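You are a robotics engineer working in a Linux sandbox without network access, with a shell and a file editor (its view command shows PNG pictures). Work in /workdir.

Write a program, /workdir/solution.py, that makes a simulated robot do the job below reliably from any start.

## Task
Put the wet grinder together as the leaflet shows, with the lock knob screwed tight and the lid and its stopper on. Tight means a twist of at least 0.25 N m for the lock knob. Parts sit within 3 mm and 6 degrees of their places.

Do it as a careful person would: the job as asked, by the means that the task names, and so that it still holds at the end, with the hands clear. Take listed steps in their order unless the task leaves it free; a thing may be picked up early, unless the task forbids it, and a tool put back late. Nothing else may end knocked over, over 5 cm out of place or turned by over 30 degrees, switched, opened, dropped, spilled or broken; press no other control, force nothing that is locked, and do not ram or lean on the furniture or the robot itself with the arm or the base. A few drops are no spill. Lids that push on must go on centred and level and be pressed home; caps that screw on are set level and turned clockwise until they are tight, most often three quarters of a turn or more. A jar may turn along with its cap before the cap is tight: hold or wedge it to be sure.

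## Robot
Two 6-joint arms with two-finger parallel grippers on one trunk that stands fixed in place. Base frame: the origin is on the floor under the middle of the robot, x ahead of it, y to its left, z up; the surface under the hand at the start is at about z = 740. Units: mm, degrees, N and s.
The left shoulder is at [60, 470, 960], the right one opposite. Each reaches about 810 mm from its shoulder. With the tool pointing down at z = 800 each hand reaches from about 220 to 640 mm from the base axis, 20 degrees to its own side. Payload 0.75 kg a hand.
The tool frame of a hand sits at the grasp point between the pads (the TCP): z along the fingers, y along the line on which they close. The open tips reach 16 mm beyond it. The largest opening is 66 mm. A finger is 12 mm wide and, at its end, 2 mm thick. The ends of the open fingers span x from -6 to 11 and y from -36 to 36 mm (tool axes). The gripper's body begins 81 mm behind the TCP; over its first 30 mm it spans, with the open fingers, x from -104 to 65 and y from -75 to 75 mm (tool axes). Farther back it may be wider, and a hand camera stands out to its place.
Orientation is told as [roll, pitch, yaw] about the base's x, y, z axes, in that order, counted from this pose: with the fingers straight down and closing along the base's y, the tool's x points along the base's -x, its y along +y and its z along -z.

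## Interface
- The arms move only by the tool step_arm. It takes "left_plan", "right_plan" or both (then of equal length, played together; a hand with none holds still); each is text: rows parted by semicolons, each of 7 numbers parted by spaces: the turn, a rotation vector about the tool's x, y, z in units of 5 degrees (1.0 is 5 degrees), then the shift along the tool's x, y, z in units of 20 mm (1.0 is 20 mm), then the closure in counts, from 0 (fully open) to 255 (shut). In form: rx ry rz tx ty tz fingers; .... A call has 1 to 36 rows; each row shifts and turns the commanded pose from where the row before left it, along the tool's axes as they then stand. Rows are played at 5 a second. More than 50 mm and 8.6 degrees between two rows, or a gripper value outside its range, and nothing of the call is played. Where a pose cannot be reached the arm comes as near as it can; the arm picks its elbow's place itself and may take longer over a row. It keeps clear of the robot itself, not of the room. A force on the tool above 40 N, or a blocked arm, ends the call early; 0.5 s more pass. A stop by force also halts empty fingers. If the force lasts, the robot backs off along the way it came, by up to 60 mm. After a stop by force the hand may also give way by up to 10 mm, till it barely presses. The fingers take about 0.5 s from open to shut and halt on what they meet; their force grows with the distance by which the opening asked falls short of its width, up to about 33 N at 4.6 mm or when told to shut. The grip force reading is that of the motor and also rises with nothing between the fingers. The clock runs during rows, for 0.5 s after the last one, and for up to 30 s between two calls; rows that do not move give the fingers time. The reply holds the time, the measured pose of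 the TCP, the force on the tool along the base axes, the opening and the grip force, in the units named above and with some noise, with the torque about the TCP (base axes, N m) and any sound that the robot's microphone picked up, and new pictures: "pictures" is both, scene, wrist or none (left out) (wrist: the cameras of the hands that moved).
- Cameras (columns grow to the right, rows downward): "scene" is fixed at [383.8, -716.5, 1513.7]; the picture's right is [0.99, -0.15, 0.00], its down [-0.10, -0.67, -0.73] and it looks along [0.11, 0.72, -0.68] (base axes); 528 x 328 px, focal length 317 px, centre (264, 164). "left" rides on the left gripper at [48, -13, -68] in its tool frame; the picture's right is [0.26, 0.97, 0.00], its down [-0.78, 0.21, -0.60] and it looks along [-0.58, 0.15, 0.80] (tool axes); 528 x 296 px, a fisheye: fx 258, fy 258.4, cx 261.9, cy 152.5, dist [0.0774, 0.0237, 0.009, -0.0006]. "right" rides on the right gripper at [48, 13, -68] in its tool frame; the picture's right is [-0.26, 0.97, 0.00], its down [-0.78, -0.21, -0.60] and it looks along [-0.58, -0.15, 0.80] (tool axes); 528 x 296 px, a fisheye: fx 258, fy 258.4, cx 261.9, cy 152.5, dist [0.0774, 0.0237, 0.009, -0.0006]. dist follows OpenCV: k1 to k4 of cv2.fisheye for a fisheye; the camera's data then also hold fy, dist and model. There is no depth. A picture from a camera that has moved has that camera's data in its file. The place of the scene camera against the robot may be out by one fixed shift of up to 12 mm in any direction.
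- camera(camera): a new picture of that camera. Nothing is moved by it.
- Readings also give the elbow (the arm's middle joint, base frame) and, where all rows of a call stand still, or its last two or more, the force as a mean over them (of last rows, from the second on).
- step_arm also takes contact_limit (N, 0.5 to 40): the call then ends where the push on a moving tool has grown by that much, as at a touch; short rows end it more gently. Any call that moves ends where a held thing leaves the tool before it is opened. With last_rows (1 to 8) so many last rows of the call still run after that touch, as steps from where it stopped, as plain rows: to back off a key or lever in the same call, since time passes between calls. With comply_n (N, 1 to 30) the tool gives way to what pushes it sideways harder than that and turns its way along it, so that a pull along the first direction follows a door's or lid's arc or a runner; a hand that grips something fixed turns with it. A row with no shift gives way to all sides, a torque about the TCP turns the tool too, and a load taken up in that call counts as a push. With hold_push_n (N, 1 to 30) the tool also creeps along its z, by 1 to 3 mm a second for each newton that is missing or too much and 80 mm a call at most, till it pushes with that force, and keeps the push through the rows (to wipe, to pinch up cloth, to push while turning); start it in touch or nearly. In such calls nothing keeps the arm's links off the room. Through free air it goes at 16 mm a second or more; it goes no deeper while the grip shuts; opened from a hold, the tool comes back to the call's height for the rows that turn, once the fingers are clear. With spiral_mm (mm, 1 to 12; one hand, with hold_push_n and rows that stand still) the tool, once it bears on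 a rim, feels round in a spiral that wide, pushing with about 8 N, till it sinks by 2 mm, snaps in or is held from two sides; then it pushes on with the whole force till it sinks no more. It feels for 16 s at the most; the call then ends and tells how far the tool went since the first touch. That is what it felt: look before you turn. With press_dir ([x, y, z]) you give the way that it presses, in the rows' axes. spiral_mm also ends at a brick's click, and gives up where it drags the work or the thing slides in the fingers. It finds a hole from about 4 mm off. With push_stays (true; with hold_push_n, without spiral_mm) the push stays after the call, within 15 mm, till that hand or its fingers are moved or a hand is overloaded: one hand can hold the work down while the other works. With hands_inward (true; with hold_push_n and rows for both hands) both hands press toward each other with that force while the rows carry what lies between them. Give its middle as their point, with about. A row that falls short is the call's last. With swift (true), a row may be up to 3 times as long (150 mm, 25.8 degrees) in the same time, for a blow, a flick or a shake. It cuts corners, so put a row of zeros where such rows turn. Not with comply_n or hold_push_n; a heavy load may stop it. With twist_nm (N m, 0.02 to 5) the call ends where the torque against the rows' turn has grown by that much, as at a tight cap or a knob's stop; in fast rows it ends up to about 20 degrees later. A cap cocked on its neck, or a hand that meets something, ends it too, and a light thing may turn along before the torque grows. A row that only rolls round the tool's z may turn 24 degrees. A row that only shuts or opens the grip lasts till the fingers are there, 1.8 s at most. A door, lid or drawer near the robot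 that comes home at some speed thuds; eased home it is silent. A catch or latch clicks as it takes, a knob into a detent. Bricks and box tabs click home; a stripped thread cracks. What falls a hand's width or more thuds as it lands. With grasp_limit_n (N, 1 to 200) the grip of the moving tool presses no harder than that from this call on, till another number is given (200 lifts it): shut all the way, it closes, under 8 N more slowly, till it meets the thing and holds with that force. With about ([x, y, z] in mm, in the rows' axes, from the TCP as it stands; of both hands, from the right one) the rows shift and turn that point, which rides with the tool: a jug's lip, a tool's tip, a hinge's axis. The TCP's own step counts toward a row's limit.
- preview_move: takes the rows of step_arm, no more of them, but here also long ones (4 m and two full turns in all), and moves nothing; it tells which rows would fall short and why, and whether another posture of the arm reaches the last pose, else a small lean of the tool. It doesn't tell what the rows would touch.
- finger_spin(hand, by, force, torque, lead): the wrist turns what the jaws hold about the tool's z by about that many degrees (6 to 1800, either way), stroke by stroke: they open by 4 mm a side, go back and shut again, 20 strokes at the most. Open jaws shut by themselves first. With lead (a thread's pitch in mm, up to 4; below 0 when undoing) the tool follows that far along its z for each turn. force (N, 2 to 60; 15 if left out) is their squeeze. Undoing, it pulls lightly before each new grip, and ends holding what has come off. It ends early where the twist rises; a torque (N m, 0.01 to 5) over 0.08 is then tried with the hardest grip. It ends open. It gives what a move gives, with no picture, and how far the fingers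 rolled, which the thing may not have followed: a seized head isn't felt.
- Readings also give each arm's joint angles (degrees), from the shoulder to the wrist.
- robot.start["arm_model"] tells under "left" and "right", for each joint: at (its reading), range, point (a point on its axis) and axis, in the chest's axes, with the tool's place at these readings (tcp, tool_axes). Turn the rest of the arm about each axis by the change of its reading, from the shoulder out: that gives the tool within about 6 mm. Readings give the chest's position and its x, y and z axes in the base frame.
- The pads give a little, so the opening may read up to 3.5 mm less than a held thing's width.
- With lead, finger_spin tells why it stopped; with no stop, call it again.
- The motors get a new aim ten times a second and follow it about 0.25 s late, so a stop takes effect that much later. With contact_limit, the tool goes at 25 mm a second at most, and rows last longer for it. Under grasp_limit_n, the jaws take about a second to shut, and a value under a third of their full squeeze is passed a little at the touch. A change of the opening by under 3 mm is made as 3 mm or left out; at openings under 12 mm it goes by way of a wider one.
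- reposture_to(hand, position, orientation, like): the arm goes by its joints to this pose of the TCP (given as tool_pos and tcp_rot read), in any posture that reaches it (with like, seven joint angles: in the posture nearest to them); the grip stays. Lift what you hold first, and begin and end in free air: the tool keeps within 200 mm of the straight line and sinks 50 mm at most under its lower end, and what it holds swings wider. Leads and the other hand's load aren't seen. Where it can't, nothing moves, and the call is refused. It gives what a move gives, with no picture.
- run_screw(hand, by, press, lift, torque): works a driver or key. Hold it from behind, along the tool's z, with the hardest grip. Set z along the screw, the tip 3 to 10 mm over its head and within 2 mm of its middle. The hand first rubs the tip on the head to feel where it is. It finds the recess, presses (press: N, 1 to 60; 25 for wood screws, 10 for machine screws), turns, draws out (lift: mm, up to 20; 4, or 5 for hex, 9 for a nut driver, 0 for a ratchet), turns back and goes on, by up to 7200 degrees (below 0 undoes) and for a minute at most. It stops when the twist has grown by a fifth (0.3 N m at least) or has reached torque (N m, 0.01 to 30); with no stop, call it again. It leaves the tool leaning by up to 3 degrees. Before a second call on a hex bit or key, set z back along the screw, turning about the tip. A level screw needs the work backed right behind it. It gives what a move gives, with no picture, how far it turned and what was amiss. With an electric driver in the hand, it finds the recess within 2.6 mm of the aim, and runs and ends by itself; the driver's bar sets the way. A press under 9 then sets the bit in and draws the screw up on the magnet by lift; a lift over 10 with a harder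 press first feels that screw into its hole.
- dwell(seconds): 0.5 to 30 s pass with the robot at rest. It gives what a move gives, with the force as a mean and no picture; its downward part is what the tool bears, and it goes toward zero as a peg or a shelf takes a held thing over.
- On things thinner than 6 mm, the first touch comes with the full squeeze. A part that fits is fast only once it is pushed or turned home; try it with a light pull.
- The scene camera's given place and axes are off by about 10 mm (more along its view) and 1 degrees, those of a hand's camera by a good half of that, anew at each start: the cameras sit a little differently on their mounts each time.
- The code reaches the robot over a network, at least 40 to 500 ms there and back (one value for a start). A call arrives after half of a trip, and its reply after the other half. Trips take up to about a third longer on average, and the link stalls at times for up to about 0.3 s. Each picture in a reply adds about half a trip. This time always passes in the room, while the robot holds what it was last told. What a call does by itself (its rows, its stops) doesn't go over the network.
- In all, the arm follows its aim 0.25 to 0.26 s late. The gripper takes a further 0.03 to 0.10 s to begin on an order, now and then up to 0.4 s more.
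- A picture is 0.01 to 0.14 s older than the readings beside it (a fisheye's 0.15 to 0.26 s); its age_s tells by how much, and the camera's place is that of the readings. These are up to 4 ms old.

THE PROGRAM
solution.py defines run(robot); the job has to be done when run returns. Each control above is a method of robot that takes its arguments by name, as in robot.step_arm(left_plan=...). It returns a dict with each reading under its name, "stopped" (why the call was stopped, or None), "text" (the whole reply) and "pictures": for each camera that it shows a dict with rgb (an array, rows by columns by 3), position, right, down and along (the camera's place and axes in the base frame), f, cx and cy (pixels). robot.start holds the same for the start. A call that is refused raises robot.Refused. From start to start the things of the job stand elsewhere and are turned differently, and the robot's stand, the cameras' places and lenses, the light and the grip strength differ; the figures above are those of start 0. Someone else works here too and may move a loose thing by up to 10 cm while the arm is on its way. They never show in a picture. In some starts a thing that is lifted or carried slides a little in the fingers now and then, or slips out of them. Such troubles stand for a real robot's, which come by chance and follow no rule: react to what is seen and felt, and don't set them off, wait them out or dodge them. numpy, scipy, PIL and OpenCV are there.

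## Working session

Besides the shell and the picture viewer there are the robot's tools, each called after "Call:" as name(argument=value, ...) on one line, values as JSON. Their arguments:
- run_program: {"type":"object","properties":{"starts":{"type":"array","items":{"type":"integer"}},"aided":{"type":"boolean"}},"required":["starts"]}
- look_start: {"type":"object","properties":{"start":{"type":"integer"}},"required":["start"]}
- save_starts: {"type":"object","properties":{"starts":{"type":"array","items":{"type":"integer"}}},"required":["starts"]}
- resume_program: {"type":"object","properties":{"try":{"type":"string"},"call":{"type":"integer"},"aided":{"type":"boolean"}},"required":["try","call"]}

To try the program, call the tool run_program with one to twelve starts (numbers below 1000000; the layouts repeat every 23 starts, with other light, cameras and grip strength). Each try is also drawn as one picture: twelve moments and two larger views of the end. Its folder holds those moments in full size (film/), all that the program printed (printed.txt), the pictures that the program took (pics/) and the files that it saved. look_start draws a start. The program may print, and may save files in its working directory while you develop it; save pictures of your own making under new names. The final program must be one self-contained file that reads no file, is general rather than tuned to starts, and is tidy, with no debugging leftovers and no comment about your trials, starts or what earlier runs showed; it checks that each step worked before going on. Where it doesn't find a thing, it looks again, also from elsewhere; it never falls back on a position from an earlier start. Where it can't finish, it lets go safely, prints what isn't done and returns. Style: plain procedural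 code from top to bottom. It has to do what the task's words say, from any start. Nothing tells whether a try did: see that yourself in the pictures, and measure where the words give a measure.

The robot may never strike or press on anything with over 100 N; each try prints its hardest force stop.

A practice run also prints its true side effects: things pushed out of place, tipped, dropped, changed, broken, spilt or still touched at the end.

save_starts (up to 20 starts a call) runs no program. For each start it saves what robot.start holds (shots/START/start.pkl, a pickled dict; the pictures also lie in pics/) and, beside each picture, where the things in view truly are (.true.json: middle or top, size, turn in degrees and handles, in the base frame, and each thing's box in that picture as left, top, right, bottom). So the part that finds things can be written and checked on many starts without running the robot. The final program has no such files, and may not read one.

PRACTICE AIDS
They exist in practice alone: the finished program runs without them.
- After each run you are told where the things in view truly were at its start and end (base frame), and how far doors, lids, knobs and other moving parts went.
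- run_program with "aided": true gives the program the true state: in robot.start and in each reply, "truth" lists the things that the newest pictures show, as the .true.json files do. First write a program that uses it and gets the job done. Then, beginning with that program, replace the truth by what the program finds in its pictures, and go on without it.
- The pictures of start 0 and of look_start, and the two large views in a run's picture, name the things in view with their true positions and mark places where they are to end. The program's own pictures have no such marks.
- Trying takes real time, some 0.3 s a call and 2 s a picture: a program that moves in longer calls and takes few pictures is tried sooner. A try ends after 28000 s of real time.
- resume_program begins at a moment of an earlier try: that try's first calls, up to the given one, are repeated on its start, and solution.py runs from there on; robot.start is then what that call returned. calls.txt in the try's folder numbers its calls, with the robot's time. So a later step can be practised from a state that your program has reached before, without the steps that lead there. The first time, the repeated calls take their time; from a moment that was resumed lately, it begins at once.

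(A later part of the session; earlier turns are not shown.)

Call:
run_program(starts=[22,44,34,36,38,39])

```text
start 22: the program ran to its end; ended at 1837 s after 1223 calls; force stops 0; side effects: none; picture: runs/030_start22/film.png
truly, at the start (base frame, mm): grinder base middle [504.0, 87.0, 875.0], turned -93.0 degrees; grinder drum middle [390.0, 379.0, 795.0], turned 89.0 degrees; roller holder middle [575.0, -140.0, 779.0], turned -90.0 degrees; stone roller middle [419.0, -137.0, 782.0], turned -90.0 degrees; batter wiper middle [390.0, -368.0, 785.0], turned -90.0 degrees; stone roller middle [419.0, -242.0, 782.0], turned -90.0 degrees; batter wiper middle [450.0, -368.0, 785.0], turned -90.0 degrees; pressure plate middle [692.0, -186.0, 748.0], turned -68.0 degrees; buffer ring middle [640.0, -109.0, 746.0], turned -29.0 degrees; grinder lid middle [632.0, 376.0, 792.0], turned 89.0 degrees; lid stopper middle [512.0, -316.0, 763.0], turned -162.0 degrees; lock knob middle [714.0, -366.0, 752.0], turned -105.0 degrees; draining board middle [510.0, 378.0, 744.0], turned -91.0 degrees
truly, at the end (base frame, mm): grinder base middle [425.0, 113.0, 875.0], turned -91.0 degrees; grinder drum middle [427.0, 113.0, 925.0], turned 93.0 degrees; roller holder middle [427.0, 113.0, 938.0], turned -90.0 degrees; stone roller middle [428.0, 164.0, 928.0], turned 89.0 degrees; batter wiper middle [370.0, 112.0, 931.0], turned -179.0 degrees; stone roller middle [429.0, 61.0, 928.0], turned -87.0 degrees; batter wiper middle [485.0, 114.0, 931.0], turned 2.0 degrees; pressure plate middle [426.0, 113.0, 977.0], turned 61.0 degrees; buffer ring middle [427.0, 113.0, 991.0], turned 107.0 degrees; grinder lid middle [428.0, 112.0, 1010.0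], turned 58.0 degrees; lid stopper middle [427.0, 112.0, 1059.0], turned -9.0 degrees; lock knob middle [427.0, 113.0, 1009.0], turned 166.0 degrees; draining board middle [510.0, 378.0, 744.0], turned -91.0 degrees; draining board middle [490.0, -260.0, 751.0], turned -90.0 degrees
fit drum in misplacement by r: 0.61 d [-0.5 -0.6  0.  -0.  -0.   0. ]
   [1076] fit lid in misplacement by l: 0.66 d [ 0.1  1.8  1.  -0.   0.   0. ]
   [1076] fit drum in misplacement by l: 0.00 d [0. 0. 0. 0. 0. 0.]
   error [-0.11  1.28  0.34] views 51 apart
== lid lined up: call 1076 t 1642 cpu 124 wall 3255
   [1102] at 8 aside [0. 0.] miss [-0.2  0.1  0.3 -1.3 -0.6 -0.8] short 0.0 push -2.8
   [1104] on: height 0.8 push 9.3 [ 0.37 -0.51 -0.84 -1.48 -0.55 -0.1 ]
   [1115] fit lid in check_seat by l: 0.80 d [ 0.5 -0.7  1.5  0.1  0.   0.1]
== lid on: call 1115 t 1680 cpu 125 wall 3405
   [1121] fit stopper in confirm by r: 0.00 d [ 0. -0.  0. -0. -0. -0.]
Trouble: the stopper is not where it was.
== trouble 1121: call 1121 t 1691 cpu 126 wall 3421
   [1134] search stopper [ 589.  -348.   747.2    0.     0. ] 0.60
   [1138] fit stopper in confirm by r: 0.62 d [ 0.2  0.4 -0.1 -0.   0.  -0. ]
   [1140] fit stopper in confirm by r: 0.62 d [ 0.  -0.2  0.1 -0.   0.  -0. ]
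   [1145] close_on right stopper opening 16.4
   [1147] fit stopper in measure_grasp by r: 0.57 d [ 0.7 -0.1 -0.2  0.   0.4 -0. ]
   [1150] fit stopper in measure_grasp by r: 0.49 d [ 0.   0.  -0.2 -0.   0.6 -0. ]
   [1168] fit stopper in confirm by l: 0.43 d [ 0.4 -0.7 -0.2  0.1  0.1  0. ]
   [1170] fit stopper in confirm by l: 0.35 d [-0.1  0.2  0.1  0.   0.  -0. ]
   [1175] close_on left stopper opening 16.4
   [1177] fit stopper in measure_grasp by l: 0.39 d [ 0.3 -0.2 -1.1  0.9 -0.7 -0.3]
== stopper held: call 1177 t 1777 cpu 130 wall 3547
   [1190] fit stopper in measure_grasp by rrl: 0.36 d [-0.6  0.3  1.7 -1.1 -1.5  0.4]
   [1190] fit stopper in misplacement by r: 0.27 d [-0.7  0.4  0.6  0.  -0.   0. ]
   [1190] fit lid in misplacement by r: 0.36 d [ 0.3 -1.5 -0.  -0.   0.   0. ]
   [1190] fit stopper in misplacement by r: 0.27 d [ 0.4  0.7 -0.5  0.  -0.  -0. ]
   [1190] fit lid in misplacement by r: 0.31 d [ 0.1 -0.   0.2 -0.   0.  -0. ]
   [1190] fit stopper in misplacement by l: 0.48 d [-0.2  0.2  0.6 -0.   0.  -0. ]
   [1190] fit lid in misplacement by l: 0.72 d [ 0.4 -0.6  1.2  0.  -0.  -0. ]
   error [-0.7   0.61 -0.12] views 60 apart
== stopper lined up: call 1190 t 1800 cpu 132 wall 3591
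   [1201] at 11 aside [0. 0.] miss [ 0.1  0.3 -1.2 -0.7  0.5 -0.1] short 0.0 push 0.3
   [1208] on: height 0.6 push 8.1 [-0.15  0.82 -0.59 -0.26  0.79 -0.25]
   [1219] fit stopper in check_seat by l: 0.51 d [-0.2 -0.4  1.   0.1  0.7 -0. ]
== stopper on: call 1219 t 1828 cpu 132 wall 3706
DONE

start 44: the program ran to its end; ended at 1895 s after 1253 calls; force stops 0; side effects: none; picture: runs/030_start44/film.png
truly, at the start (base frame, mm): grinder base middle [407.0, 54.0, 875.0], turned -91.0 degrees; grinder drum middle [365.0, 372.0, 795.0], turned -86.0 degrees; roller holder middle [600.0, -156.0, 771.0], turned -143.0 degrees; stone roller middle [319.0, -137.0, 782.0], turned -90.0 degrees; batter wiper middle [290.0, -368.0, 785.0], turned -90.0 degrees; stone roller middle [319.0, -242.0, 782.0], turned -90.0 degrees; batter wiper middle [350.0, -368.0, 785.0], turned -90.0 degrees; pressure plate middle [475.0, -190.0, 756.0], turned 180.0 degrees; buffer ring middle [570.0, -330.0, 746.0], turned -102.0 degrees; grinder lid middle [598.0, 352.0, 792.0], turned 3.0 degrees; lid stopper middle [405.0, -287.0, 763.0], turned 159.0 degrees; lock knob middle [433.0, -402.0, 760.0], turned 158.0 degrees; draining board middle [390.0, -260.0, 751.0], turned -90.0 degrees; draining board middle [430.0, 334.0, 744.0], turned -88.0 degrees
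truly, at the end (base frame, mm): grinder base middle [381.0, 74.0, 875.0], turned -91.0 degrees; grinder drum middle [382.0, 75.0, 926.0], turned -177.0 degrees; roller holder middle [383.0, 73.0, 938.0], turned -92.0 degrees; stone roller middle [386.0, 124.0, 927.0], turned 85.0 degrees; batter wiper middle [440.0, 70.0, 931.0], turned -2.0 degrees; stone roller middle [383.0, 22.0, 927.0], turned -91.0 degrees; batter wiper middle [325.0, 74.0, 931.0], turned 179.0 degrees; pressure plate middle [383.0, 74.0, 977.0], turned 168.0 degrees; grinder lid middle [598.0, 352.0, 792.0], turned 3.0 degrees; lid stopper middle [406.0, -287.0, 763.0], turned 159.0 degrees; lock knob middle [311.0, -153.0, 763.0], turned 84.0 degrees; draining board middle [430.0, 334.0, 744.0], turned -88.0 degrees; draining board middle [391.0, -260.0, 751.0], turned -90.0 degrees
truly, parts that move: second window handle turns from 0 (shut) to 90 (open) degrees: 0 at the start, 0 to 0 on the way, 0 at the end
 it was.
== trouble 1026: call 1026 t 1511 cpu 126 wall 2890
   [1045] search knob [ 306.4 -147.2  755.    47.    43.9] 0.46
   [1049] fit knob in confirm by r: 0.56 d [ 0.6  0.4 -0.   0.8 -0.5  2. ]
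   [1051] fit knob in confirm by r: 0.47 d [ 0.3  0.1 -0.1  1.1  0.3 -0.7]
   [1062] close_on right knob opening 36.9
   [1064] fit knob in measure_grasp by r: 0.54 d [-0.3 -0.2  0.1 -0.  -0.6  0.2]
   [1067] fit knob in measure_grasp by r: 0.44 d [ 0.1  0.  -0.1  0.  -0.2  0.2]
   [1082] fit knob in confirm by l: 0.16 d [ 5.4  1.9  0.1 -0.  -0.  -2.8]
Trouble: the knob is not where it was.
== trouble 1082: call 1082 t 1602 cpu 131 wall 3017
   [1101] search knob [ 308.  -146.5  754.9   50.    44.1] 0.42
   [1105] fit knob in confirm by r: 0.53 d [ 0.3  0.2  0.1  1.3 -0.8  1.2]
   [1107] fit knob in confirm by r: 0.52 d [ 0.2 -0.1 -0.  -0.1 -0.3  0.1]
   [1114] close_on right knob opening 37.4
   [1116] fit knob in measure_grasp by r: 0.52 d [ 0.3  0.  -0.5 -0.   1.6 -0.2]
   [1119] fit knob in measure_grasp by r: 0.40 d [-0.  -0.   0.1  0.4 -0.7 -0.3]
   [1134] fit knob in confirm by l: 0.27 d [ 4.2 -0.5 -0.   0.   0.  -1.8]
   [1136] fit knob in confirm by l: 0.14 d [0.8 0.2 0.  0.  0.  3.5]
Trouble: the knob is not where it was.
== trouble 1136: call 1136 t 1698 cpu 139 wall 3163
   [1155] search knob [ 300.3 -146.4  753.6   40.7   29.2] 0.46
   [1159] fit knob in confirm by r: 0.51 d [ 0.5  0.7 -0.2  2.  -0.3 -0.9]
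   [1161] fit knob in confirm by r: 0.50 d [ 0.   0.2  0.   0.5 -1.3  0.3]
   [1167] close_on right knob opening 37.4
   [1169] fit knob in measure_grasp by r: 0.44 d [-0.1 -0.1 -0.  -0.2  0.2 -0.3]
   [1172] fit knob in measure_grasp by r: 0.44 d [ 0.   0.   0.1  0.1 -0.4 -0.2]
   [1187] fit knob in confirm by l: 0.13 d [ 5.2 -6.4  0.3 -0.  -0.  -0.2]
Trouble: the knob is not where it was.
== trouble 1187: call 1187 t 1785 cpu 144 wall 3273
   [1206] search knob [ 307.5 -145.9  755.3   26.2   44.1] 0.44
   [1210] fit knob in confirm by r: 0.54 d [ 0.9  0.3 -0.2  0.1 -0.5 -0.1]
   [1212] fit knob in confirm by r: 0.52 d [-0.1 -0.  -0.2 -1.3 -0.2  0.7]
   [1222] close_on right knob opening 37.2
   [1224] fit knob in measure_grasp by r: 0.49 d [ 0.5 -0.2 -0.4 -0.1  0.1 -2.3]
   [1227] fit knob in measure_grasp by r: 0.41 d [ 0.   0.1 -0.  -0.5 -0.1 -0.7]
   [1243] fit knob in confirm by l: 0.18 d [ 5.8  2.4  0.1 -0.   0.   2.9]
Trouble: the knob is not where it was.
== trouble 1243: call 1243 t 1878 cpu 151 wall 3405
Not done: knob, lid, stopper.

start 34: the program ran to its end; ended at 831 s after 618 calls; force stops 0; side effects: grinder wiper0 is still touched; picture: runs/030_start34/film.png
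truly, at the start (base frame, mm): grinder base middle [494.0, 72.0, 875.0], turned -90.0 degrees; grinder drum middle [379.0, 378.0, 795.0], turned 47.0 degrees; roller holder middle [573.0, -186.0, 779.0], turned -149.0 degrees; stone roller middle [418.0, -129.0, 782.0], turned -90.0 degrees; batter wiper middle [389.0, -359.0, 785.0], turned -90.0 degrees; stone roller middle [417.0, -234.0, 782.0], turned -90.0 degrees; batter wiper middle [449.0, -360.0, 785.0], turned -90.0 degrees; pressure plate middle [682.0, -253.0, 748.0], turned 50.0 degrees; buffer ring middle [646.0, -86.0, 746.0], turned 164.0 degrees; grinder lid middle [649.0, 400.0, 792.0], turned 92.0 degrees; lid stopper middle [507.0, -297.0, 763.0], turned 90.0 degrees; lock knob middle [697.0, -370.0, 752.0], turned -160.0 degrees; draining board middle [489.0, -252.0, 751.0], turned -90.0 degrees
truly, at the end (base frame, mm): grinder base middle [429.0, 127.0, 875.0], turned -100.0 degrees; grinder drum middle [431.0, 127.0, 926.0], turned -4.0 degrees; roller holder middle [430.0, 126.0, 938.0], turned -100.0 degrees; stone roller middle [437.0, 177.0, 927.0], turned 81.0 degrees; batter wiper middle [385.0, -359.0, 799.0], turned -84.0 degrees; stone roller middle [420.0, 75.0, 927.0], turned -100.0 degrees; batter wiper middle [449.0, -360.0, 785.0], turned -90.0 degrees; pressure plate middle [682.0, -253.0, 748.0], turned 50.0 degrees; buffer ring middle [646.0, -86.0, 746.0], turned 164.0 degrees; grinder lid middle [649.0, 400.0, 792.0], turned 92.0 degrees; lid stopper middle [507.0, -297.0, 763.0], turned 90.0 degrees; lock knob middle [697.0, -370.0, 752.0], turned -160.0 degrees; draining board middle [489.0, -252.0, 751.0], turned -90.0 degrees; draining board middle [528.0,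 395.0, 744.0], turned -88.0 degrees; lunch carrier leaflet middle [-40.0, 691.0, 1113.0], turned 0.0 degrees
  [469] fit wiper 1 in measure_grasp by r: 0.36 d [-1.1 -3.7 -0.5  4.8 -1.3  2.3]
   [472] fit wiper 1 in measure_grasp by r: 0.24 d [-1.1 -0.2 -0.7 -0.2 -0.6  0.3]
   [476] fit wiper 1 in hand_over by l: 0.11 d [-2.8 -1.   0.5  0.1 -0.   0.3]
Trouble: the left camera does not see the wiper 1 in the right hand.
== trouble 476: call 476 t 666 cpu 79 wall 1282
   [484] fit wiper 1 in measure_grasp by r: 0.27 d [-0.3  0.  -0.4 -0.  -0.6  0. ]
   [488] fit wiper 1 in hand_over by l: 0.11 d [-3.3 -0.9  0.6  0.1 -0.1  0.3]
Trouble: the left camera does not see the wiper 1 in the right hand.
== trouble 488: call 488 t 679 cpu 79 wall 1306
   [500] fit wiper 1 in measure_grasp by r: 0.27 d [ 0.2 -0.  -0.2  0.   0.4  0.1]
   [504] fit wiper 1 in hand_over by l: 0.10 d [-3.3 -0.8  0.6  0.1 -0.2  0.3]
Trouble: the left camera does not see the wiper 1 in the right hand.
== trouble 504: call 504 t 697 cpu 80 wall 1338
   [516] fit wiper 1 in measure_grasp by r: 0.26 d [ 0.1  0.  -0.1  0.   0.3  0.1]
   [520] fit wiper 1 in hand_over by l: 0.10 d [-3.1 -0.9  0.6  0.1 -0.1  0.3]
Trouble: the left camera does not see the wiper 1 in the right hand.
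== trouble 520: call 520 t 715 cpu 80 wall 1370
   [532] fit wiper 1 in measure_grasp by r: 0.26 d [-0.   0.  -0.2 -0.  -0.1 -0. ]
   [536] fit wiper 1 in hand_over by l: 0.11 d [-4.5 -1.1  1.1  0.2  0.   0.8]
Trouble: the left camera does not see the wiper 1 in the right hand.
== trouble 536: call 536 t 733 cpu 81 wall 1402
Not done: wiper 1, wiper 2, plate, ring, knob, lid, stopper.
   [550] fit wiper 1 in measure_grasp by r: 0.54 d [ 0.4 -0.1 -0.   0.2  0.6 -0.2]
Trouble: the right hand was held up short of its goal.
== trouble 554: call 554 t 759 cpu 81 wall 1450
   [567] fit wiper 1 in measure_grasp by r: 0.50 d [-0.6 -0.  -0.  -0.  -1.   0.4]
Trouble: the right hand was held up short of its goal.
== trouble 570: call 570 t 777 cpu 82 wall 1483
   [583] fit wiper 1 in measure_grasp by r: 0.54 d [-0.2  0.3  0.1 -0.5 -0.6 -0.1]
Trouble: the right hand was held up short of its goal.
== trouble 586: call 586 t 795 cpu 83 wall 1517
   [599] fit wiper 1 in measure_grasp by r: 0.50 d [-0.3 -0.4 -0.1  0.5 -0.7  0.3]
Trouble: the right hand was held up short of its goal.
== trouble 602: call 602 t 813 cpu 83 wall 1550
   [615] fit wiper 1 in measure_grasp by r: 0.50 d [-0.2  0.   0.1 -0.  -0.5 -0.1]
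Trouble: the right hand was held up short of its goal.
== trouble 618: call 618 t 831 cpu 84 wall 1581
The hands could not be cleared.

start 36: the program ran to its end; ended at 943 s after 528 calls; force stops 0; side effects: none; picture: runs/030_start36/film.png
truly, at the start (base frame, mm): grinder base middle [472.0, 78.0, 875.0], turned -84.0 degrees; grinder drum middle [371.0, 356.0, 795.0], turned 82.0 degrees; roller holder middle [632.0, -243.0, 777.0], turned -173.0 degrees; stone roller middle [414.0, -131.0, 782.0], turned -92.0 degrees; batter wiper middle [379.0, -361.0, 785.0], turned -92.0 degrees; stone roller middle [411.0, -236.0, 782.0], turned -92.0 degrees; batter wiper middle [439.0, -363.0, 785.0], turned -92.0 degrees; pressure plate middle [693.0, -135.0, 748.0], turned 101.0 degrees; buffer ring middle [505.0, -93.0, 754.0], turned -41.0 degrees; grinder lid middle [698.0, 485.0, 791.0], turned -24.0 degrees; lid stopper middle [519.0, -286.0, 763.0], turned -46.0 degrees; lock knob middle [500.0, -393.0, 760.0], turned 0.0 degrees; draining board middle [482.0, -257.0, 751.0], turned -92.0 degrees; draining board middle [524.0, 395.0, 744.0], turned -88.0 degrees
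truly, at the end (base frame, mm): grinder base middle [420.0, 118.0, 875.0], turned -86.0 degrees; grinder drum middle [423.0, 118.0, 926.0], turned 26.0 degrees; roller holder middle [422.0, 117.0, 938.0], turned -86.0 degrees; stone roller middle [411.0, -146.0, 782.0], turned -90.0 degrees; batter wiper middle [385.0, -402.0, 785.0], turned -91.0 degrees; stone roller middle [406.0, -327.0, 781.0], turned -6.0 degrees; batter wiper middle [448.0, -409.0, 785.0], turned -90.0 degrees; pressure plate middle [693.0, -135.0, 748.0], turned 101.0 degrees; buffer ring middle [503.0, -104.0, 754.0], turned -39.0 degrees; grinder lid middle [698.0, 485.0, 791.0], turned -24.0 degrees; lid stopper middle [523.0, -296.0, 763.0], turned -44.0 degrees; lock knob middle [507.0, -404.0, 760.0], turned 2.0 degrees; draining board middle [485.0, -268.0, 751.0], turned -90.0 degrees; draining board middle [524.0, 395.0, 744.0], turned -88.0 degrees; lunch carrier leaflet middle [-40.0, 691.0, 1113.0], turned 0.0 degrees
  [246] at 57 aside [0. 0.] miss [ 0.3 -0.3 -2.  -0.3 -0.8  0.2] short 0.0 push -0.7
   [252] at 45 aside [0. 0.] miss [ 0.1 -0.2 -0.4 -0.8 -1.3  0. ] short 0.0 push -3.1
   [261] at 16 aside [0. 0.] miss [-0.1 -0.2  0.2 -0.1 -0.7 -0. ] short 0.0 push -0.8
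   [265] on: height -0.6 push 6.8 [-0.17  0.34  0.61  0.1  -0.66 -0.12]
   [270] fit holder in check_seat by l: 0.42 d [ 0.1 -0.6  1.5 -0.3 -0.1  0.4]
== holder on: call 270 t 388 cpu 70 wall 728
   [276] fit roller 1 in confirm by r: 0.55 d [ 0.5  0.1  0.  -0.   0.  -0. ]
   [278] fit roller 1 in confirm by r: 0.56 d [-0.1  0.2  0.  -0.   0.  -0.4]
   [285] close_on right roller 1 opening 49.7
   [286] stopped: stopped in row 6 (right hand): the held thing left the tool; the commanded pose is now the measured one
Trouble: the roller 1 slipped out of the right hand.
== trouble 286: call 286 t 411 cpu 72 wall 763
   [299] search roller 1 [ 381.1 -310.4  781.9    4.5    0. ] 0.22
   [308] search roller 1 [ 681.6 -135.9  777.7 -178.4   15.4] 0.20
   [364] search roller 1 [ 394.  -314.3  781.6  147.4    0. ] 0.15
   [375] search roller 1 [ 389.4 -316.5  781.9   93.2    0.1] 0.13
   [432] search roller 1 [ 393.8 -316.5  783.   124.9   15.7] 0.20
   [438] fit roller 1 in confirm by r: 0.22 d [-0.7  0.6 -0.6 -1.1 -1.4 -3. ]
   [440] fit roller 1 in confirm by r: 0.17 d [ -3.1  -0.1   0.2  -9.7  -6.  -15.5]
   [452] close_on right roller 1 opening 45.6
   [453] stopped: stopped in row 3 (right hand): the held thing left the tool; the commanded pose is now the measured one
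Trouble: the roller 1 slipped out of the right hand.
== trouble 453: call 453 t 810 cpu 135 wall 1321
   [470] search roller 1 [ 408.6 -154.5  781.9   90.4    0. ] 0.54
Trouble: no way to fetch the roller 1.
== trouble 470: call 470 t 837 cpu 137 wall 1356
   [483] search roller 1 [ 408.5 -153.7  782.5   89.7    0. ] 0.39
Trouble: no way to fetch the roller 1.
== trouble 483: call 483 t 862 cpu 139 wall 1386
   [496] search roller 1 [ 408.4 -153.9  782.6   89.9    0. ] 0.42
Trouble: no way to fetch the roller 1.
== trouble 496: call 496 t 885 cpu 140 wall 1417
   [509] search roller 1 [ 408.5 -153.8  782.7   90.2    0. ] 0.40
Trouble: no way to fetch the roller 1.
== trouble 509: call 509 t 908 cpu 142 wall 1447
   [522] search roller 1 [ 408.3 -153.8  782.6   89.8    0. ] 0.39
Trouble: no way to fetch the roller 1.
== trouble 522: call 522 t 932 cpu 143 wall 1477
Not done: roller 1, roller 2, wiper 1, wiper 2, plate, ring, knob, lid, stopper.

start 38: the program ran to its end; ended at 1760 s after 1145 calls; force stops 0; side effects: none; picture: runs/030_start38/film.png
truly, at the start (base frame, mm): grinder base middle [514.0, 138.0, 875.0], turned -70.0 degrees; grinder drum middle [368.0, 517.0, 795.0], turned -84.0 degrees; roller holder middle [598.0, -107.0, 779.0], turned 19.0 degrees; stone roller middle [419.0, -87.0, 782.0], turned -90.0 degrees; batter wiper middle [390.0, -318.0, 785.0], turned -90.0 degrees; stone roller middle [419.0, -192.0, 782.0], turned -90.0 degrees; batter wiper middle [450.0, -318.0, 785.0], turned -90.0 degrees; pressure plate middle [704.0, -139.0, 748.0], turned -87.0 degrees; buffer ring middle [722.0, -242.0, 746.0], turned 80.0 degrees; grinder lid middle [646.0, 468.0, 792.0], turned 91.0 degrees; lid stopper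 middle [502.0, -219.0, 763.0], turned -85.0 degrees; lock knob middle [641.0, -303.0, 755.0], turned -20.0 degrees
truly, at the end (base frame, mm): grinder base middle [453.0, 179.0, 875.0], turned -70.0 degrees; grinder drum middle [454.0, 181.0, 925.0], turned -122.0 degrees; roller holder middle [455.0, 179.0, 938.0], turned 109.0 degrees; stone roller middle [439.0, 229.0, 928.0], turned 106.0 degrees; batter wiper middle [400.0, 160.0, 931.0], turned -161.0 degrees; stone roller middle [474.0, 132.0, 928.0], turned -66.0 degrees; batter wiper middle [511.0, 198.0, 931.0], turned 19.0 degrees; pressure plate middle [454.0, 179.0, 977.0], turned 82.0 degrees; grinder lid middle [455.0, 180.0, 1010.0], turned 80.0 degrees; lid stopper middle [455.0, 180.0, 1059.0], turned 24.0 degrees; lock knob middle [455.0, 180.0, 1009.0], turned 71.0 degrees; draining board middle [524.0, 466.0, 744.0], turned -89.0 degrees; draining board middle [490.0, -210.0, 751.0], turned -90.0 degrees
truly, parts that move: second window handle turns from 0 (shut) to 90 (open) degrees: 0 at the start, 0 to 0 on the way, 0 at the end
 fit lid in misplacement by r: 0.41 d [-1.3 -1.9  0.3 -0.   0.   0. ]
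   [1011] fit drum in misplacement by r: 0.59 d [-0.8  0.8  0.8  0.  -0.  -0. ]
   [1011] fit lid in misplacement by r: 0.42 d [-1.1 -0.1  0.4 -0.   0.   0. ]
   [1011] fit drum in misplacement by r: 0.58 d [-1.4  0.7  0.3 -0.  -0.  -0. ]
   [1011] fit lid in misplacement by l: 0.45 d [-0.4  0.2  0.4 -0.   0.   0. ]
   [1011] fit drum in misplacement by l: 0.00 d [0. 0. 0. 0. 0. 0.]
   error [-0.33 -1.56 -0.19] views 55 apart
== lid lined up: call 1011 t 1584 cpu 118 wall 3172
   [1040] at 8 aside [0. 0.] miss [-1.4  1.2 -1.7 -0.9 -0.4  0.3] short 0.0 push 3.2
   [1045] on: height 1.6 push 7.1 [-1.08  0.7  -1.64 -0.17  0.3  -0.12]
   [1056] fit lid in check_seat by l: 0.77 d [ 0.7  0.5  1.1 -0.2 -0.   0. ]
== lid on: call 1056 t 1631 cpu 119 wall 3320
   [1062] fit stopper in confirm by r: 0.57 d [ 0.5  0.1 -0.2  0.   0.1 -0. ]
   [1064] fit stopper in confirm by r: 0.57 d [ 0.   0.2  0.  -0.   0.1  0. ]
   [1070] close_on right stopper opening 16.6
   [1072] fit stopper in measure_grasp by r: 0.56 d [ 0.1 -0.2  0.3 -0.3 -0.3 -0.1]
   [1075] fit stopper in measure_grasp by r: 0.49 d [-0.  -0.  -0.4 -0.4  0.8 -0.1]
   [1092] fit stopper in confirm by l: 0.40 d [ 0.7 -0.3 -0.6  0.1  0.1  0. ]
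   [1094] fit stopper in confirm by l: 0.32 d [-0.1 -0.7 -0.6  0.1  0.1 -0. ]
   [1102] close_on left stopper opening 16.3
   [1104] fit stopper in measure_grasp by l: 0.27 d [-0.3  0.2 -0.2  0.2 -0.8 -0.2]
== stopper held: call 1104 t 1699 cpu 120 wall 3417
   [1117] fit stopper in measure_grasp by rrl: 0.34 d [-0.   0.1  0.5 -0.5 -0.3  0.2]
   [1117] fit stopper in misplacement by r: 0.23 d [-0.5 -0.1 -0.6  0.   0.  -0. ]
   [1117] fit lid in misplacement by r: 0.36 d [ 0.3 -0.  -1.  -0.   0.   0. ]
   [1117] fit stopper in misplacement by r: 0.33 d [ 0.6  0.4  0.   0.   0.  -0. ]
   [1117] fit lid in misplacement by r: 0.34 d [ 0.4 -0.2  1.  -0.   0.  -0. ]
   [1117] fit stopper in misplacement by l: 0.43 d [ 0.1 -0.  -0.2 -0.  -0.  -0. ]
   [1117] fit lid in misplacement by l: 0.63 d [ 0.7  0.4  0.8 -0.   0.   0. ]
   error [-0.76 -0.22 -0.33] views 50 apart
== stopper lined up: call 1117 t 1724 cpu 123 wall 3462
   [1123] at 11 aside [0. 0.] miss [-0.  -0.2 -0.1 -0.9 -0.3 -0.4] short 0.0 push -1.3
   [1130] on: height 0.7 push 4.6 [-1.01  0.58 -0.73 -0.12  0.65 -0.22]
   [1141] fit stopper in check_seat by l: 0.55 d [1.  0.1 0.9 0.  0.9 0. ]
== stopper on: call 1141 t 1751 cpu 123 wall 3570
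DONE

start 39: the program ran to its end; ended at 1702 s after 1185 calls; force stops 0; side effects: none; picture: runs/030_start39/film.png
truly, at the start (base frame, mm): grinder base middle [497.0, 77.0, 875.0], turned -4.0 degrees; grinder drum middle [371.0, 433.0, 795.0], turned 3.0 degrees; roller holder middle [592.0, -134.0, 779.0], turned -56.0 degrees; stone roller middle [419.0, -137.0, 782.0], turned -90.0 degrees; batter wiper middle [390.0, -368.0, 785.0], turned -90.0 degrees; stone roller middle [419.0, -242.0, 782.0], turned -90.0 degrees; batter wiper middle [450.0, -368.0, 785.0], turned -90.0 degrees; pressure plate middle [648.0, -232.0, 753.0], turned -11.0 degrees; buffer ring middle [731.0, -365.0, 746.0], turned 110.0 degrees; grinder lid middle [632.0, 353.0, 792.0], turned 90.0 degrees; lid stopper middle [535.0, -257.0, 763.0], turned -169.0 degrees; lock knob middle [573.0, -367.0, 760.0], turned -91.0 degrees; draining board middle [490.0, -260.0, 751.0], turned -90.0 degrees
truly, at the end (base frame, mm): grinder base middle [405.0, 99.0, 875.0], turned -4.0 degrees; grinder drum middle [406.0, 101.0, 925.0], turned 29.0 degrees; roller holder middle [405.0, 100.0, 938.0], turned -4.0 degrees; stone roller middle [456.0, 96.0, 928.0], turned -3.0 degrees; batter wiper middle [408.0, 157.0, 931.0], turned 86.0 degrees; stone roller middle [353.0, 101.0, 928.0], turned -179.0 degrees; batter wiper middle [401.0, 42.0, 931.0], turned -94.0 degrees; pressure plate middle [405.0, 101.0, 977.0], turned 126.0 degrees; buffer ring middle [404.0, 101.0, 991.0], turned -115.0 degrees; grinder lid middle [407.0, 100.0, 1010.0], turned 91.0 degrees; lid stopper middle [406.0, 101.0, 1059.0], turned -114.0 degrees; lock knob middle [405.0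, 101.0, 1009.0], turned -126.0 degrees; draining board middle [510.0, 354.0, 744.0], turned -90.0 degrees; draining board middle [490.0, -260.0, 751.0], turned -90.0 degrees; lunch carrier leaflet middle [-40.0, 691.0, 1113.0], turned 0.0 degrees
id in misplacement by r: 0.50 d [ 0.   0.7  0.5 -0.   0.   0. ]
   [1053] fit drum in misplacement by r: 0.57 d [ 0.9  1.7 -0.   0.  -0.  -0. ]
   [1053] fit lid in misplacement by r: 0.40 d [-0.6  0.4  0.3 -0.  -0.   0. ]
   [1053] fit drum in misplacement by r: 0.54 d [ 0.8  1.4  0.7 -0.  -0.  -0. ]
   [1053] fit lid in misplacement by l: 0.57 d [ 0.  -0.1 -0.1 -0.  -0.   0. ]
   [1053] fit drum in misplacement by l: 0.00 d [0. 0. 0. 0. 0. 0.]
   error [-1.02 -0.66 -0.14] views 52 apart
== lid lined up: call 1053 t 1537 cpu 127 wall 3232
   [1072] at 8 aside [0. 0.] miss [ 0.  -0.3 -1.9 -0.9 -0.9  0.1] short 1.5 push 3.7
   [1076] on: height 0.5 push 6.5 [ 0.18 -0.16 -0.47 -0.67 -0.41  0.23]
   [1087] fit lid in check_seat by l: 0.78 d [ 1.5  0.1  0.5 -0.3  0.2 -0. ]
== lid on: call 1087 t 1570 cpu 127 wall 3342
   [1093] fit stopper in confirm by r: 0.56 d [ 0.4  0.3 -0.1  0.   0.   0. ]
   [1095] fit stopper in confirm by r: 0.52 d [-0.  -0.1 -0.2 -0.   0.1  0. ]
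   [1102] close_on right stopper opening 16.3
   [1104] fit stopper in measure_grasp by r: 0.54 d [-0.3 -0.9  0.2  0.3 -0.4 -0.1]
   [1107] fit stopper in measure_grasp by r: 0.37 d [ 0.  -0.1 -0.1 -0.5 -0.7 -0. ]
   [1124] fit stopper in confirm by l: 0.33 d [-1.2 -0.8 -0.7  0.1  0.1 -0. ]
   [1126] fit stopper in confirm by l: 0.24 d [-0.1 -1.5 -0.4  0.1  0.1 -0. ]
   [1137] close_on left stopper opening 16.3
   [1139] fit stopper in measure_grasp by l: 0.22 d [-0.7  0.4  1.2  0.1 -1.1  0. ]
== stopper held: call 1139 t 1639 cpu 130 wall 3448
   [1152] fit stopper in measure_grasp by rrl: 0.32 d [ 0.2  0.  -0.5 -0.6  0.5  0.3]
   [1152] fit stopper in misplacement by r: 0.22 d [ 1.4  0.2 -0.8  0.   0.   0. ]
   [1152] fit lid in misplacement by r: 0.27 d [ 2.2  1.1  0.6 -0.   0.  -0. ]
   [1152] fit stopper in misplacement by r: 0.26 d [ 0.7  1.4  0.4  0.  -0.  -0. ]
   [1152] fit lid in misplacement by r: 0.18 d [ 0.1  0.7  0.9 -0.   0.   0. ]
   [1152] fit stopper in misplacement by l: 0.47 d [ 0.  -0.1  0.   0.  -0.  -0. ]
   [1152] fit lid in misplacement by l: 0.64 d [ 1.6  0.  -0.1 -0.   0.  -0. ]
   error [-0.89 -0.42 -1.09] views 80 apart
== stopper lined up: call 1152 t 1666 cpu 133 wall 3500
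   [1164] at 11 aside [0. 0.] miss [-0.1 -0.2 -1.9 -1.2  0.1 -0.2] short 0.0 push 1.9
   [1169] on: height -0.2 push 6.1 [-0.33  0.56  0.19 -0.37  0.62 -0.12]
   [1180] fit stopper in check_seat by l: 0.53 d [ 0.9  0.7 -0.2 -0.1  0.7 -0. ]
== stopper on: call 1180 t 1694 cpu 133 wall 3613
DONE
```

```bash
cd /workdir; grep -n "Trouble\|stopped\|sound" runs/030_start22/printed.txt runs/030_start38/printed.txt runs/030_start39/printed.txt | cut -c1-170; echo; grep -n "== ring on" runs/030_start44/printed.txt; awk '/== ring on/{f=1} f' runs/030_start44/printed.txt | head -30 | cut -c1-160; echo; awk '/== roller 2 on/{f=1} f' runs/030_start34/printed.txt | head -12 | cut -c1-160
```

```text
runs/030_start22/printed.txt:111:Trouble: the left camera does not see the wiper 1 in the right hand.
runs/030_start22/printed.txt:116:Trouble: the left camera does not see the wiper 1 in the right hand.
runs/030_start22/printed.txt:121:Trouble: the left camera does not see the wiper 1 in the right hand.
runs/030_start22/printed.txt:256:   [1043] stopped: stopped in row 4 (left hand): the torque grew by the amount asked; the commanded pose is now the measured one
runs/030_start22/printed.txt:279:Trouble: the stopper is not where it was.
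runs/030_start38/printed.txt:17:   [93] stopped: stopped in row 7 (left hand): the held thing left the tool; the commanded pose is now the measured one
runs/030_start38/printed.txt:18:Trouble: the drum slipped out of the left hand.
runs/030_start38/printed.txt:248:   [977] stopped: stopped in row 6 (left hand): the torque grew by the amount asked; the commanded pose is now the measured one
runs/030_start39/printed.txt:133:Trouble: the wiper 1 stays 4 mm too high.
runs/030_start39/printed.txt:263:   [1021] stopped: stopped in row 25 (left hand): the torque grew by the amount asked; the commanded pose is now the measured one

255:== ring on: call 988 t 1453 cpu 123 wall 2812
== ring on: call 988 t 1453 cpu 123 wall 2812
   [994] fit knob in confirm by r: 0.36 d [ 1.6 -0.1  0.1  0.  -0.  -0.6]
   [996] fit knob in confirm by r: 0.37 d [-0.1 -0.1  0.1  0.  -0.  -0. ]
   [1005] close_on right knob opening 36.9
   [1007] fit knob in measure_grasp by r: 0.46 d [-0.  -0.2 -0.  -0.1 -0.9  0.2]
   [1010] fit knob in measure_grasp by r: 0.46 d [ 0.2  0.  -0.2 -0.   0.3 -0.1]
   [1026] fit knob in confirm by l: 0.14 d [ 5.9  5.2  0.   0.   0.  -4.3]
Trouble: the knob is not where it was.
== trouble 1026: call 1026 t 1511 cpu 126 wall 2890
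   [1045] search knob [ 306.4 -147.2  755.    47.    43.9] 0.46
   [1049] fit knob in confirm by r: 0.56 d [ 0.6  0.4 -0.   0.8 -0.5  2. ]
   [1051] fit knob in confirm by r: 0.47 d [ 0.3  0.1 -0.1  1.1  0.3 -0.7]
   [1062] close_on right knob opening 36.9
   [1064] fit knob in measure_grasp by r: 0.54 d [-0.3 -0.2  0.1 -0.  -0.6  0.2]
   [1067] fit knob in measure_grasp by r: 0.44 d [ 0.1  0.  -0.1  0.  -0.2  0.2]
   [1082] fit knob in confirm by l: 0.16 d [ 5.4  1.9  0.1 -0.  -0.  -2.8]
Trouble: the knob is not where it was.
== trouble 1082: call 1082 t 1602 cpu 131 wall 3017
   [1101] search knob [ 308.  -146.5  754.9   50.    44.1] 0.42
   [1105] fit knob in confirm by r: 0.53 d [ 0.3  0.2  0.1  1.3 -0.8  1.2]
   [1107] fit knob in confirm by r: 0.52 d [ 0.2 -0.1 -0.  -0.1 -0.3  0.1]
   [1114] close_on right knob opening 37.4
   [1116] fit knob in measure_grasp by r: 0.52 d [ 0.3  0.  -0.5 -0.   1.6 -0.2]
   [1119] fit knob in measure_grasp by r: 0.40 d [-0.  -0.   0.1  0.4 -0.7 -0.3]
   [1134] fit knob in confirm by l: 0.27 d [ 4.2 -0.5 -0.   0.   0.  -1.8]
   [1136] fit knob in confirm by l: 0.14 d [0.8 0.2 0.  0.  0.  3.5]
Trouble: the knob is not where it was.
== trouble 1136: call 1136 t 1698 cpu 139 wall 3163
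   [1155] search knob [ 300.3 -146.4  753.6   40.7   29.2] 0.46
   [1159] fit knob in confirm by r: 0.51 d [ 0.5  0.7 -0.2  2.  -0.3 -0.9]

== roller 2 on: call 452 t 627 cpu 77 wall 1221
   [458] fit wiper 1 in confirm by r: 0.35 d [ 0.1  1.   0.1 -0.  -0.   0.1]
   [460] fit wiper 1 in confirm by r: 0.35 d [-0.1 -0.2 -0.1 -0.  -0.1  0.1]
   [467] close_on right wiper 1 opening 4.0
   [469] fit wiper 1 in measure_grasp by r: 0.36 d [-1.1 -3.7 -0.5  4.8 -1.3  2.3]
   [472] fit wiper 1 in measure_grasp by r: 0.24 d [-1.1 -0.2 -0.7 -0.2 -0.6  0.3]
   [476] fit wiper 1 in hand_over by l: 0.11 d [-2.8 -1.   0.5  0.1 -0.   0.3]
Trouble: the left camera does not see the wiper 1 in the right hand.
== trouble 476: call 476 t 666 cpu 79 wall 1282
   [484] fit wiper 1 in measure_grasp by r: 0.27 d [-0.3  0.  -0.4 -0.  -0.6  0. ]
   [488] fit wiper 1 in hand_over by l: 0.11 d [-3.3 -0.9  0.6  0.1 -0.1  0.3]
Trouble: the left camera does not see the wiper 1 in the right hand.
```

```bash
cd /workdir; cat /tmp/vw.py /tmp/q.py; cat src/30_camera.py src/40_fitting.py
```

```text
"vw.py RUN n1,n2.. [k]: pictures with the believed poses drawn"
exec(open('/workdir/dv.py').read())
L,V=session(sys.argv[1],'none'); ns=[int(x) for x in sys.argv[2].split(',')]; names=sys.argv[3].split(',') if len(sys.argv)>3 and sys.argv[3] else []; k=float(sys.argv[4]) if len(sys.argv)>4 else 1.5
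ims=[]
for v in V:
    if v.n in ns:
        state.poses=dict(v.poses); P=dict(v.poses); P.update({n:true_tool(h,v.hands[h][0])@g for h,(n,g) in v.held.items()})
        ims.append(label(draw(v,[(n,P[n]) for n in names if n in P],k),'%d %s'%(v.n,v.hand)))
        print(v.n,v.hand,{n:pp(P[n]).round(1).tolist() for n in names if n in P})
sheet(ims,2)
exec(open('/workdir/dv.py').read())
run,h,a,b=sys.argv[1],sys.argv[2],int(sys.argv[3]),int(sys.argv[4])
L=load(run); restart(L)
for n,k in L:
    if k.get('state') and k.get('n',0)<=b: vars(state).update(k['state'])
    if 'left_tool_pos' in k['reply'] and a<=k.get('n',0)<=b and n!='checkpoint' and (h+'_plan' in k['args'] or k['args'].get('hand')==h):
        take_readings(k['reply']); A=state.arms[h]
        print(k['n'],n[:4],len(k['args'].get(h+'_plan','').split(';')),tool_pose(h)[:3,3].round(1),A.q.round(0),'lag',(k['aims'][h]-A.q).round(1),A.force.round(0),A.opening,(k['reply']['stopped'] or '')[:60])
# ---------------------------------------------------------------- cameras

def make_view(hand, picture):
    """A hand camera's picture with the joint angles at which it was taken."""
    q = state.arms[hand].q
    view = SimpleNamespace(hand=hand, q=q, pose=true_camera(hand, q), rgb=picture["rgb"],
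                           focal=np.array([picture["f"], picture["fy"]]), dist=np.array(picture["dist"]),
                           centre=np.array([picture["cx"], picture["cy"]]),
                           hands={h: (arm.q, arm.opening) for h, arm in state.arms.items()},
                           held={h: (name, grasp.copy()) for h, (name, grasp) in state.held.items()})
    view.clear = np.pad(~finger_mask(view, 3)[1:-1, 1:-1], 1).astype(np.float32)
    return view


def project(view, points):
    """Pixels of points given in the base frame."""
    p = (np.asarray(points, float) - view.pose[:3, 3]) @ view.pose[:3, :3]
    r = norm(p[..., :2]) + 1e-9
    t = np.arctan2(r, p[..., 2])
    bent = t * np.polyval(np.r_[view.dist[::-1], 1.0], np.minimum(t * t, 2.0))
    return p[..., :2] * (bent / r)[..., None] * view.focal + view.centre


def camera_rays(view, pixels):
    """Unit rays in the camera's own frame."""
    p = (np.asarray(pixels, float) - view.centre) / view.focal
    r = norm(p) + 1e-9
    t = np.linspace(0, 1.4, 300)
    t = np.interp(r, t * np.polyval(np.r_[view.dist[::-1], 1.0], t * t), t)
    return np.concatenate([p * (np.sin(t) / r)[..., None], np.cos(t)[..., None]], -1)


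def rays(view, pixels):
    return camera_rays(view, pixels) @ view.pose[:3, :3].T


def in_picture(view, pixels, border=2.0):
    height, width = view.rgb.shape[:2]
    return ((pixels >= border) & (pixels <= np.array([width, height]) - 1 - border)).all(-1)


def sample(image, pixels):
    """Interpolated picture values at any array of pixels."""
    flat = np.asarray(pixels, np.float32).reshape(-1, 2)
    padded = np.zeros((len(flat) // 1024 * 1024 + 1024, 2), np.float32)
    padded[:len(flat)] = flat
    values = cv2.remap(image, padded.reshape(-1, 1024, 2), None, cv2.INTER_LINEAR, borderMode=cv2.BORDER_REPLICATE)
    return values.reshape((-1,) + image.shape[2:])[:len(flat)].reshape(np.shape(pixels)[:-1] + image.shape[2:])


def finger_mask(view, margin):
    """True where the camera's own fingers may cover the picture."""
    mask = np.zeros(view.rgb.shape[:2], np.uint8)
    tool = view.pose @ inv(lens(view.hand))
    for pose in finger_poses(tool, view.hands[view.hand][1]):
        corners = apply(pose, block_corners(FINGER))
        cuts = [np.linspace(a, b, 10) for a, b in zip(corners, corners[1:])]
        cuts = project(view, np.concatenate(cuts))
        for a, b in zip(cuts, cuts[1:]):
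            cv2.fillConvexPoly(mask, cv2.convexHull(np.r_[a, b].round().astype(np.int32)), 1)
    return cv2.dilate(mask, cv2.getStructuringElement(cv2.MORPH_ELLIPSE, (2 * margin + 1,) * 2)) > 0


# ---------------------------------------------------------------- colours

def hues(hand, rgb):
    """Red and blue against green as logarithms, without the camera's cast, and the brightness."""
    rgb = np.asarray(rgb, np.float32) + 6
    tint = state.arms[hand].tint
    return np.log(rgb[..., 0] / rgb[..., 1]) - tint[0], np.log(rgb[..., 2] / rgb[..., 1]) - tint[1], rgb.max(-1) - 6


def balance_colours(views):
    """Takes each camera's cast from the commonest hue of the table's wood."""
    spots = np.stack(np.meshgrid(np.arange(280, 780, 8), np.arange(-700, 700, 8), TABLE), -1).reshape(-1, 3)
    for hand in HANDS:
        seen = [(view, project(view, spots)) for view in views if view.hand == hand]
        rgb = np.concatenate([sample(view.rgb, pixels[sample(view.clear, pixels) > 0.9]) for view, pixels in seen])
        off = np.transpose(hues(hand, rgb[is_wood(rgb) & (rgb[:, 0] < 240)])[:2]) - (0.33, -0.47)
        cast = np.zeros(2)
        for width in np.geomspace(0.15, 0.06, 12):
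            cast = np.average(off, 0, np.exp(-0.5 * (norm(off - cast) / width) ** 2) + 1e-12)
        state.arms[hand].tint = state.arms[hand].tint + cast


def between(value, low, high, soft):
    return np.clip(np.minimum(value - low, high - value) / soft + 0.5, 0, 1)


def likeness(colour, hand, rgb):
    """From 0 to 1: how well pixels suit a named colour."""
    red, blue, light = hues(hand, rgb)
    if colour == "red":
        return between(red + 1.2 * np.minimum(blue, 0), 0.32, 9, 0.2) * between(blue, -0.3, 0.7, 0.15)
    if colour == "orange":
        return between(red - 0.5 * blue, 0.78, 9, 0.15) * between(blue, -9, -0.4, 0.2) * between(light, 90, 999, 30)
    if colour == "teal":
        return between(red, -9, -0.35, 0.2) * between(blue, -0.45, 0.12, 0.1)
    if colour == "mat":
        return between(blue - red, 0.22, 9, 0.12) * between(blue, 0.08, 9, 0.06)
    if colour == "wood":
        return between(red, 0.1, 0.62, 0.06) * between(blue, -0.9, -0.17, 0.08) * between(light, 45, 999, 10)
    plain = between(red, -0.1, 0.19, 0.08) * between(blue, -0.33, 0.08, 0.08)
    if colour == "cream":
        return plain * between(light, 110, 999, 50)
    if colour == "black":
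        gloss = np.clip(70 - light, 0, 40) / 80
        return between(light, -99, 120, 60) * between(red, -0.35, 0.3 + gloss, 0.15) * between(blue, -0.45 - gloss, 0.3, 0.15)
    return plain


# ---------------------------------------------------------------- fitting shapes to pictures

def surroundings(view, without=()):
    """What may hide things in a picture: the parts, the fingers and the other arm."""
    poses = dict(state.poses)
    poses.update({name: true_tool(hand, view.hands[hand][0]) @ grasp for hand, (name, grasp) in view.held.items()})
    things = [(shape_of(name), pose) for name, pose in poses.items() if name not in without]
    for hand, (q, opening) in view.hands.items():
        if hand != view.hand or "jaws" not in without:
            things += arm_things(hand, q, opening)[2 if hand == view.hand else 0:]
    return things


def unhidden(things, points, eye):
    """Which points have a free line of sight to the eye."""
    way, length = unit(eye - points), norm(eye - points)
    gone, free, active = np.full(len(points), 1.5), np.ones(len(points), bool), np.arange(len(points))
    middle, spread = points.mean(0), norm(points - points.mean(0)).max()
    line = np.linspace(middle, eye, 12)
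    things = [(s, pose) for s, pose in things if norm(line - apply(pose, s.middle)).min() < s.radius + spread + 20]
    while len(active):
        away = distance(things, points[active] + way[active] * gone[active, None], 60.0)
        free[active[away < -0.3]] = False
        gone[active] += np.maximum(away, 0.8 + 0.04 * gone[active])
        active = active[free[active] & (gone[active] < length[active] - 10)]
    return free


def visible_edges(shape, pose, view, things):
    """Points on the outlines and creases that a picture shows, with the way outward from each in the picture."""
    eye = view.pose[:3, 3]
    facing = (shape.normals * (apply(inv(pose), eye) - shape.points)[:, None]).sum(-1) > 0
    outline = facing[:, 0] != facing[:, 1]
    index = np.flatnonzero((outline | (facing[:, 0] & shape.sharp)) & (shape.colours != "clear"))
    index = index[in_picture(view, project(view, apply(pose, shape.points[index])), 4)]
    if len(index):
        index = index[unhidden(things + [(shape, pose)], apply(pose, shape.points[index] + 0.3 * shape.normals[index].sum(1)), eye)]
    points = apply(pose, shape.points[index])
    pixels = project(view, points)
    along = (project(view, points + 0.1 * shape.steps[index] @ pose[:3, :3].T) - pixels) * 10
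    across = unit(along) @ [[0, -1], [1, 0]]
    bulge = project(view, points + 0.1 * shape.normals[index].sum(1) @ pose[:3, :3].T) - pixels
    across *= np.where((bulge * across).sum(1) < 0, -1, 1)[:, None]
    return SimpleNamespace(points=points, pixels=pixels, across=across, outline=outline[index], colours=shape.colours[index],
                           weights=np.minimum(norm(along), 5) / 5 * np.where(outline[index], 1, 0.6))


def edge_peaks(view, edges, offsets):
    """How strongly the picture shows an edge of the right colour at each offset across each point."""
    along = edges.across @ [[0, -1], [1, 0]]
    places = edges.pixels[:, None] + edges.across[:, None] * offsets[:, None]
    image = view.rgb.astype(np.float32)
    rgb = np.mean([sample(image, places + k * along[:, None]) for k in (-2, -1, 0, 1, 2)], 0)
    change = np.roll(rgb, -2, 1) - np.roll(rgb, 2, 1)
    grey = change.mean(-1)
    slope = np.hypot(grey * np.where(edges.colours == "stone", 0.12, 1)[:, None], 1.2 * norm(change - grey[..., None]))
    peaks = (slope > np.roll(slope, 1, 1)) & (slope >= np.roll(slope, -1, 1)) & in_picture(view, places)
    peaks[:, :4] = peaks[:, -4:] = False
    rival = cv2.dilate(slope.astype(np.float32), np.ones((1, 11), np.uint8))
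    strength = peaks * slope ** 2 / (slope ** 2 + 100) * slope / (rival + 1e-6)
    for colour in set(edges.colours) - {"any"}:
        rows = edges.colours == colour
        suits = likeness(colour, view.hand, rgb[rows])
        inner, outer = np.roll(suits, 4, 1), np.roll(suits, -4, 1)
        strength[rows] *= 0.1 + 0.9 * np.where(edges.outline[rows, None], inner * (1 - 0.5 * outer), np.minimum(inner, outer))
    return strength.astype(np.float32)


def spread_peaks(peaks, width):
    """Gives each peak a bell of this width in samples."""
    reach = int(2.5 * width) + 1
    padded = np.pad(peaks, ((0, 0), (reach, reach)))
    return np.max([padded[:, reach + k:reach + k + peaks.shape[1]] * np.float32(np.exp(-0.5 * (k / width) ** 2))
                   for k in range(-reach, reach + 1)], 0)


def nudge(pose, centre, change):
    """Shifts a pose and turns it about a point, both along the outer axes."""
    return frame(centre) @ twist(change) @ frame(-centre) @ pose


def fit(name, pose, views, spread, carrier=None, rounds=3, pivot=None):
    """Fits a part's pose to pictures, starting within about spread (3 shifts, 3 turns) of it.

    With a carrier, the pose is taken in that hand's tool frame. Returns the pose and the share of its edges found.
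    """
    shape, spread = shape_of(name), np.array(spread, float) + 1e-6
    frames = [true_tool(carrier, view.hands[carrier][0]) if carrier else np.eye(4) for view in views]
    things = [surroundings(view, [name]) for view in views]
    random, total, share = np.random.default_rng(0), np.zeros(6), 0.0
    for stage in range(rounds):
        search = spread * (1, 0.35, 0.1, 0.1)[stage]
        centre = apply(pose, shape.middle if pivot is None else pivot)
        slopes, found = [], []
        for view, outer, others in zip(views, frames, things):
            edges = visible_edges(shape, outer @ pose, view, others)
            if len(edges.points) > 3:
                moved = [apply(outer @ nudge(np.eye(4), centre, step) @ inv(outer), edges.points) for step in np.eye(6) * 0.01]
                slopes.append(((project(view, np.array(moved)) - edges.pixels) * edges.across).sum(-1).T * 100)
                found.append((view, edges))
        if not found:
            return pose, 0.0
        slopes, weights = np.concatenate(slopes), np.concatenate([edges.weights for _, edges in found])
        reach = int(np.clip(2.2 * np.percentile(norm(slopes * search), 80) + 5, 6, 45))
        offsets = np.arange(-reach, reach + 0.1, 0.5)
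        peaks = np.concatenate([edge_peaks(view, edges, offsets) for view, edges in found])
        rows, change = np.arange(len(peaks)), np.zeros(6)
        few = rows[::len(rows) // 500 + 1]
        for scale, count in ((1, 1500), (0.4, 400), (0.15, 300))[min(stage, 2):]:
            bells = spread_peaks(peaks[few], max(2.0, 0.7 * scale * np.median(norm(slopes * spread))))
            tries = change + np.r_[np.zeros((1, 6)), random.normal(size=(count, 6))] * spread * scale
            columns = (2 * (tries @ slopes[few].T + reach) + 0.5).clip(0, len(offsets) - 1).astype(int)
            score = bells[np.arange(len(few)), columns] @ weights[few] / weights[few].sum()
            change = tries[np.argmax(score - 0.004 * (((total + tries) / spread) ** 2).sum(1))]
        for width in (1.5, 1.2, 1.0, 0.8, 0.8, 0.8):
            pull = peaks * np.exp(-0.5 * ((offsets - (slopes @ change)[:, None]) / width) ** 2)
            target = pull @ offsets / (pull.sum(1) + 1e-9)
            weighted = slopes.T * weights * pull.max(1) * 0.3
            change = np.linalg.solve(weighted @ slopes + np.diag(spread ** -2), weighted @ target - total / spread ** 2)
        pose, total = nudge(pose, centre, change), total + change
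        share = float(pull.max(1) @ weights / (weights.sum() + 3))
    return pose, share
```

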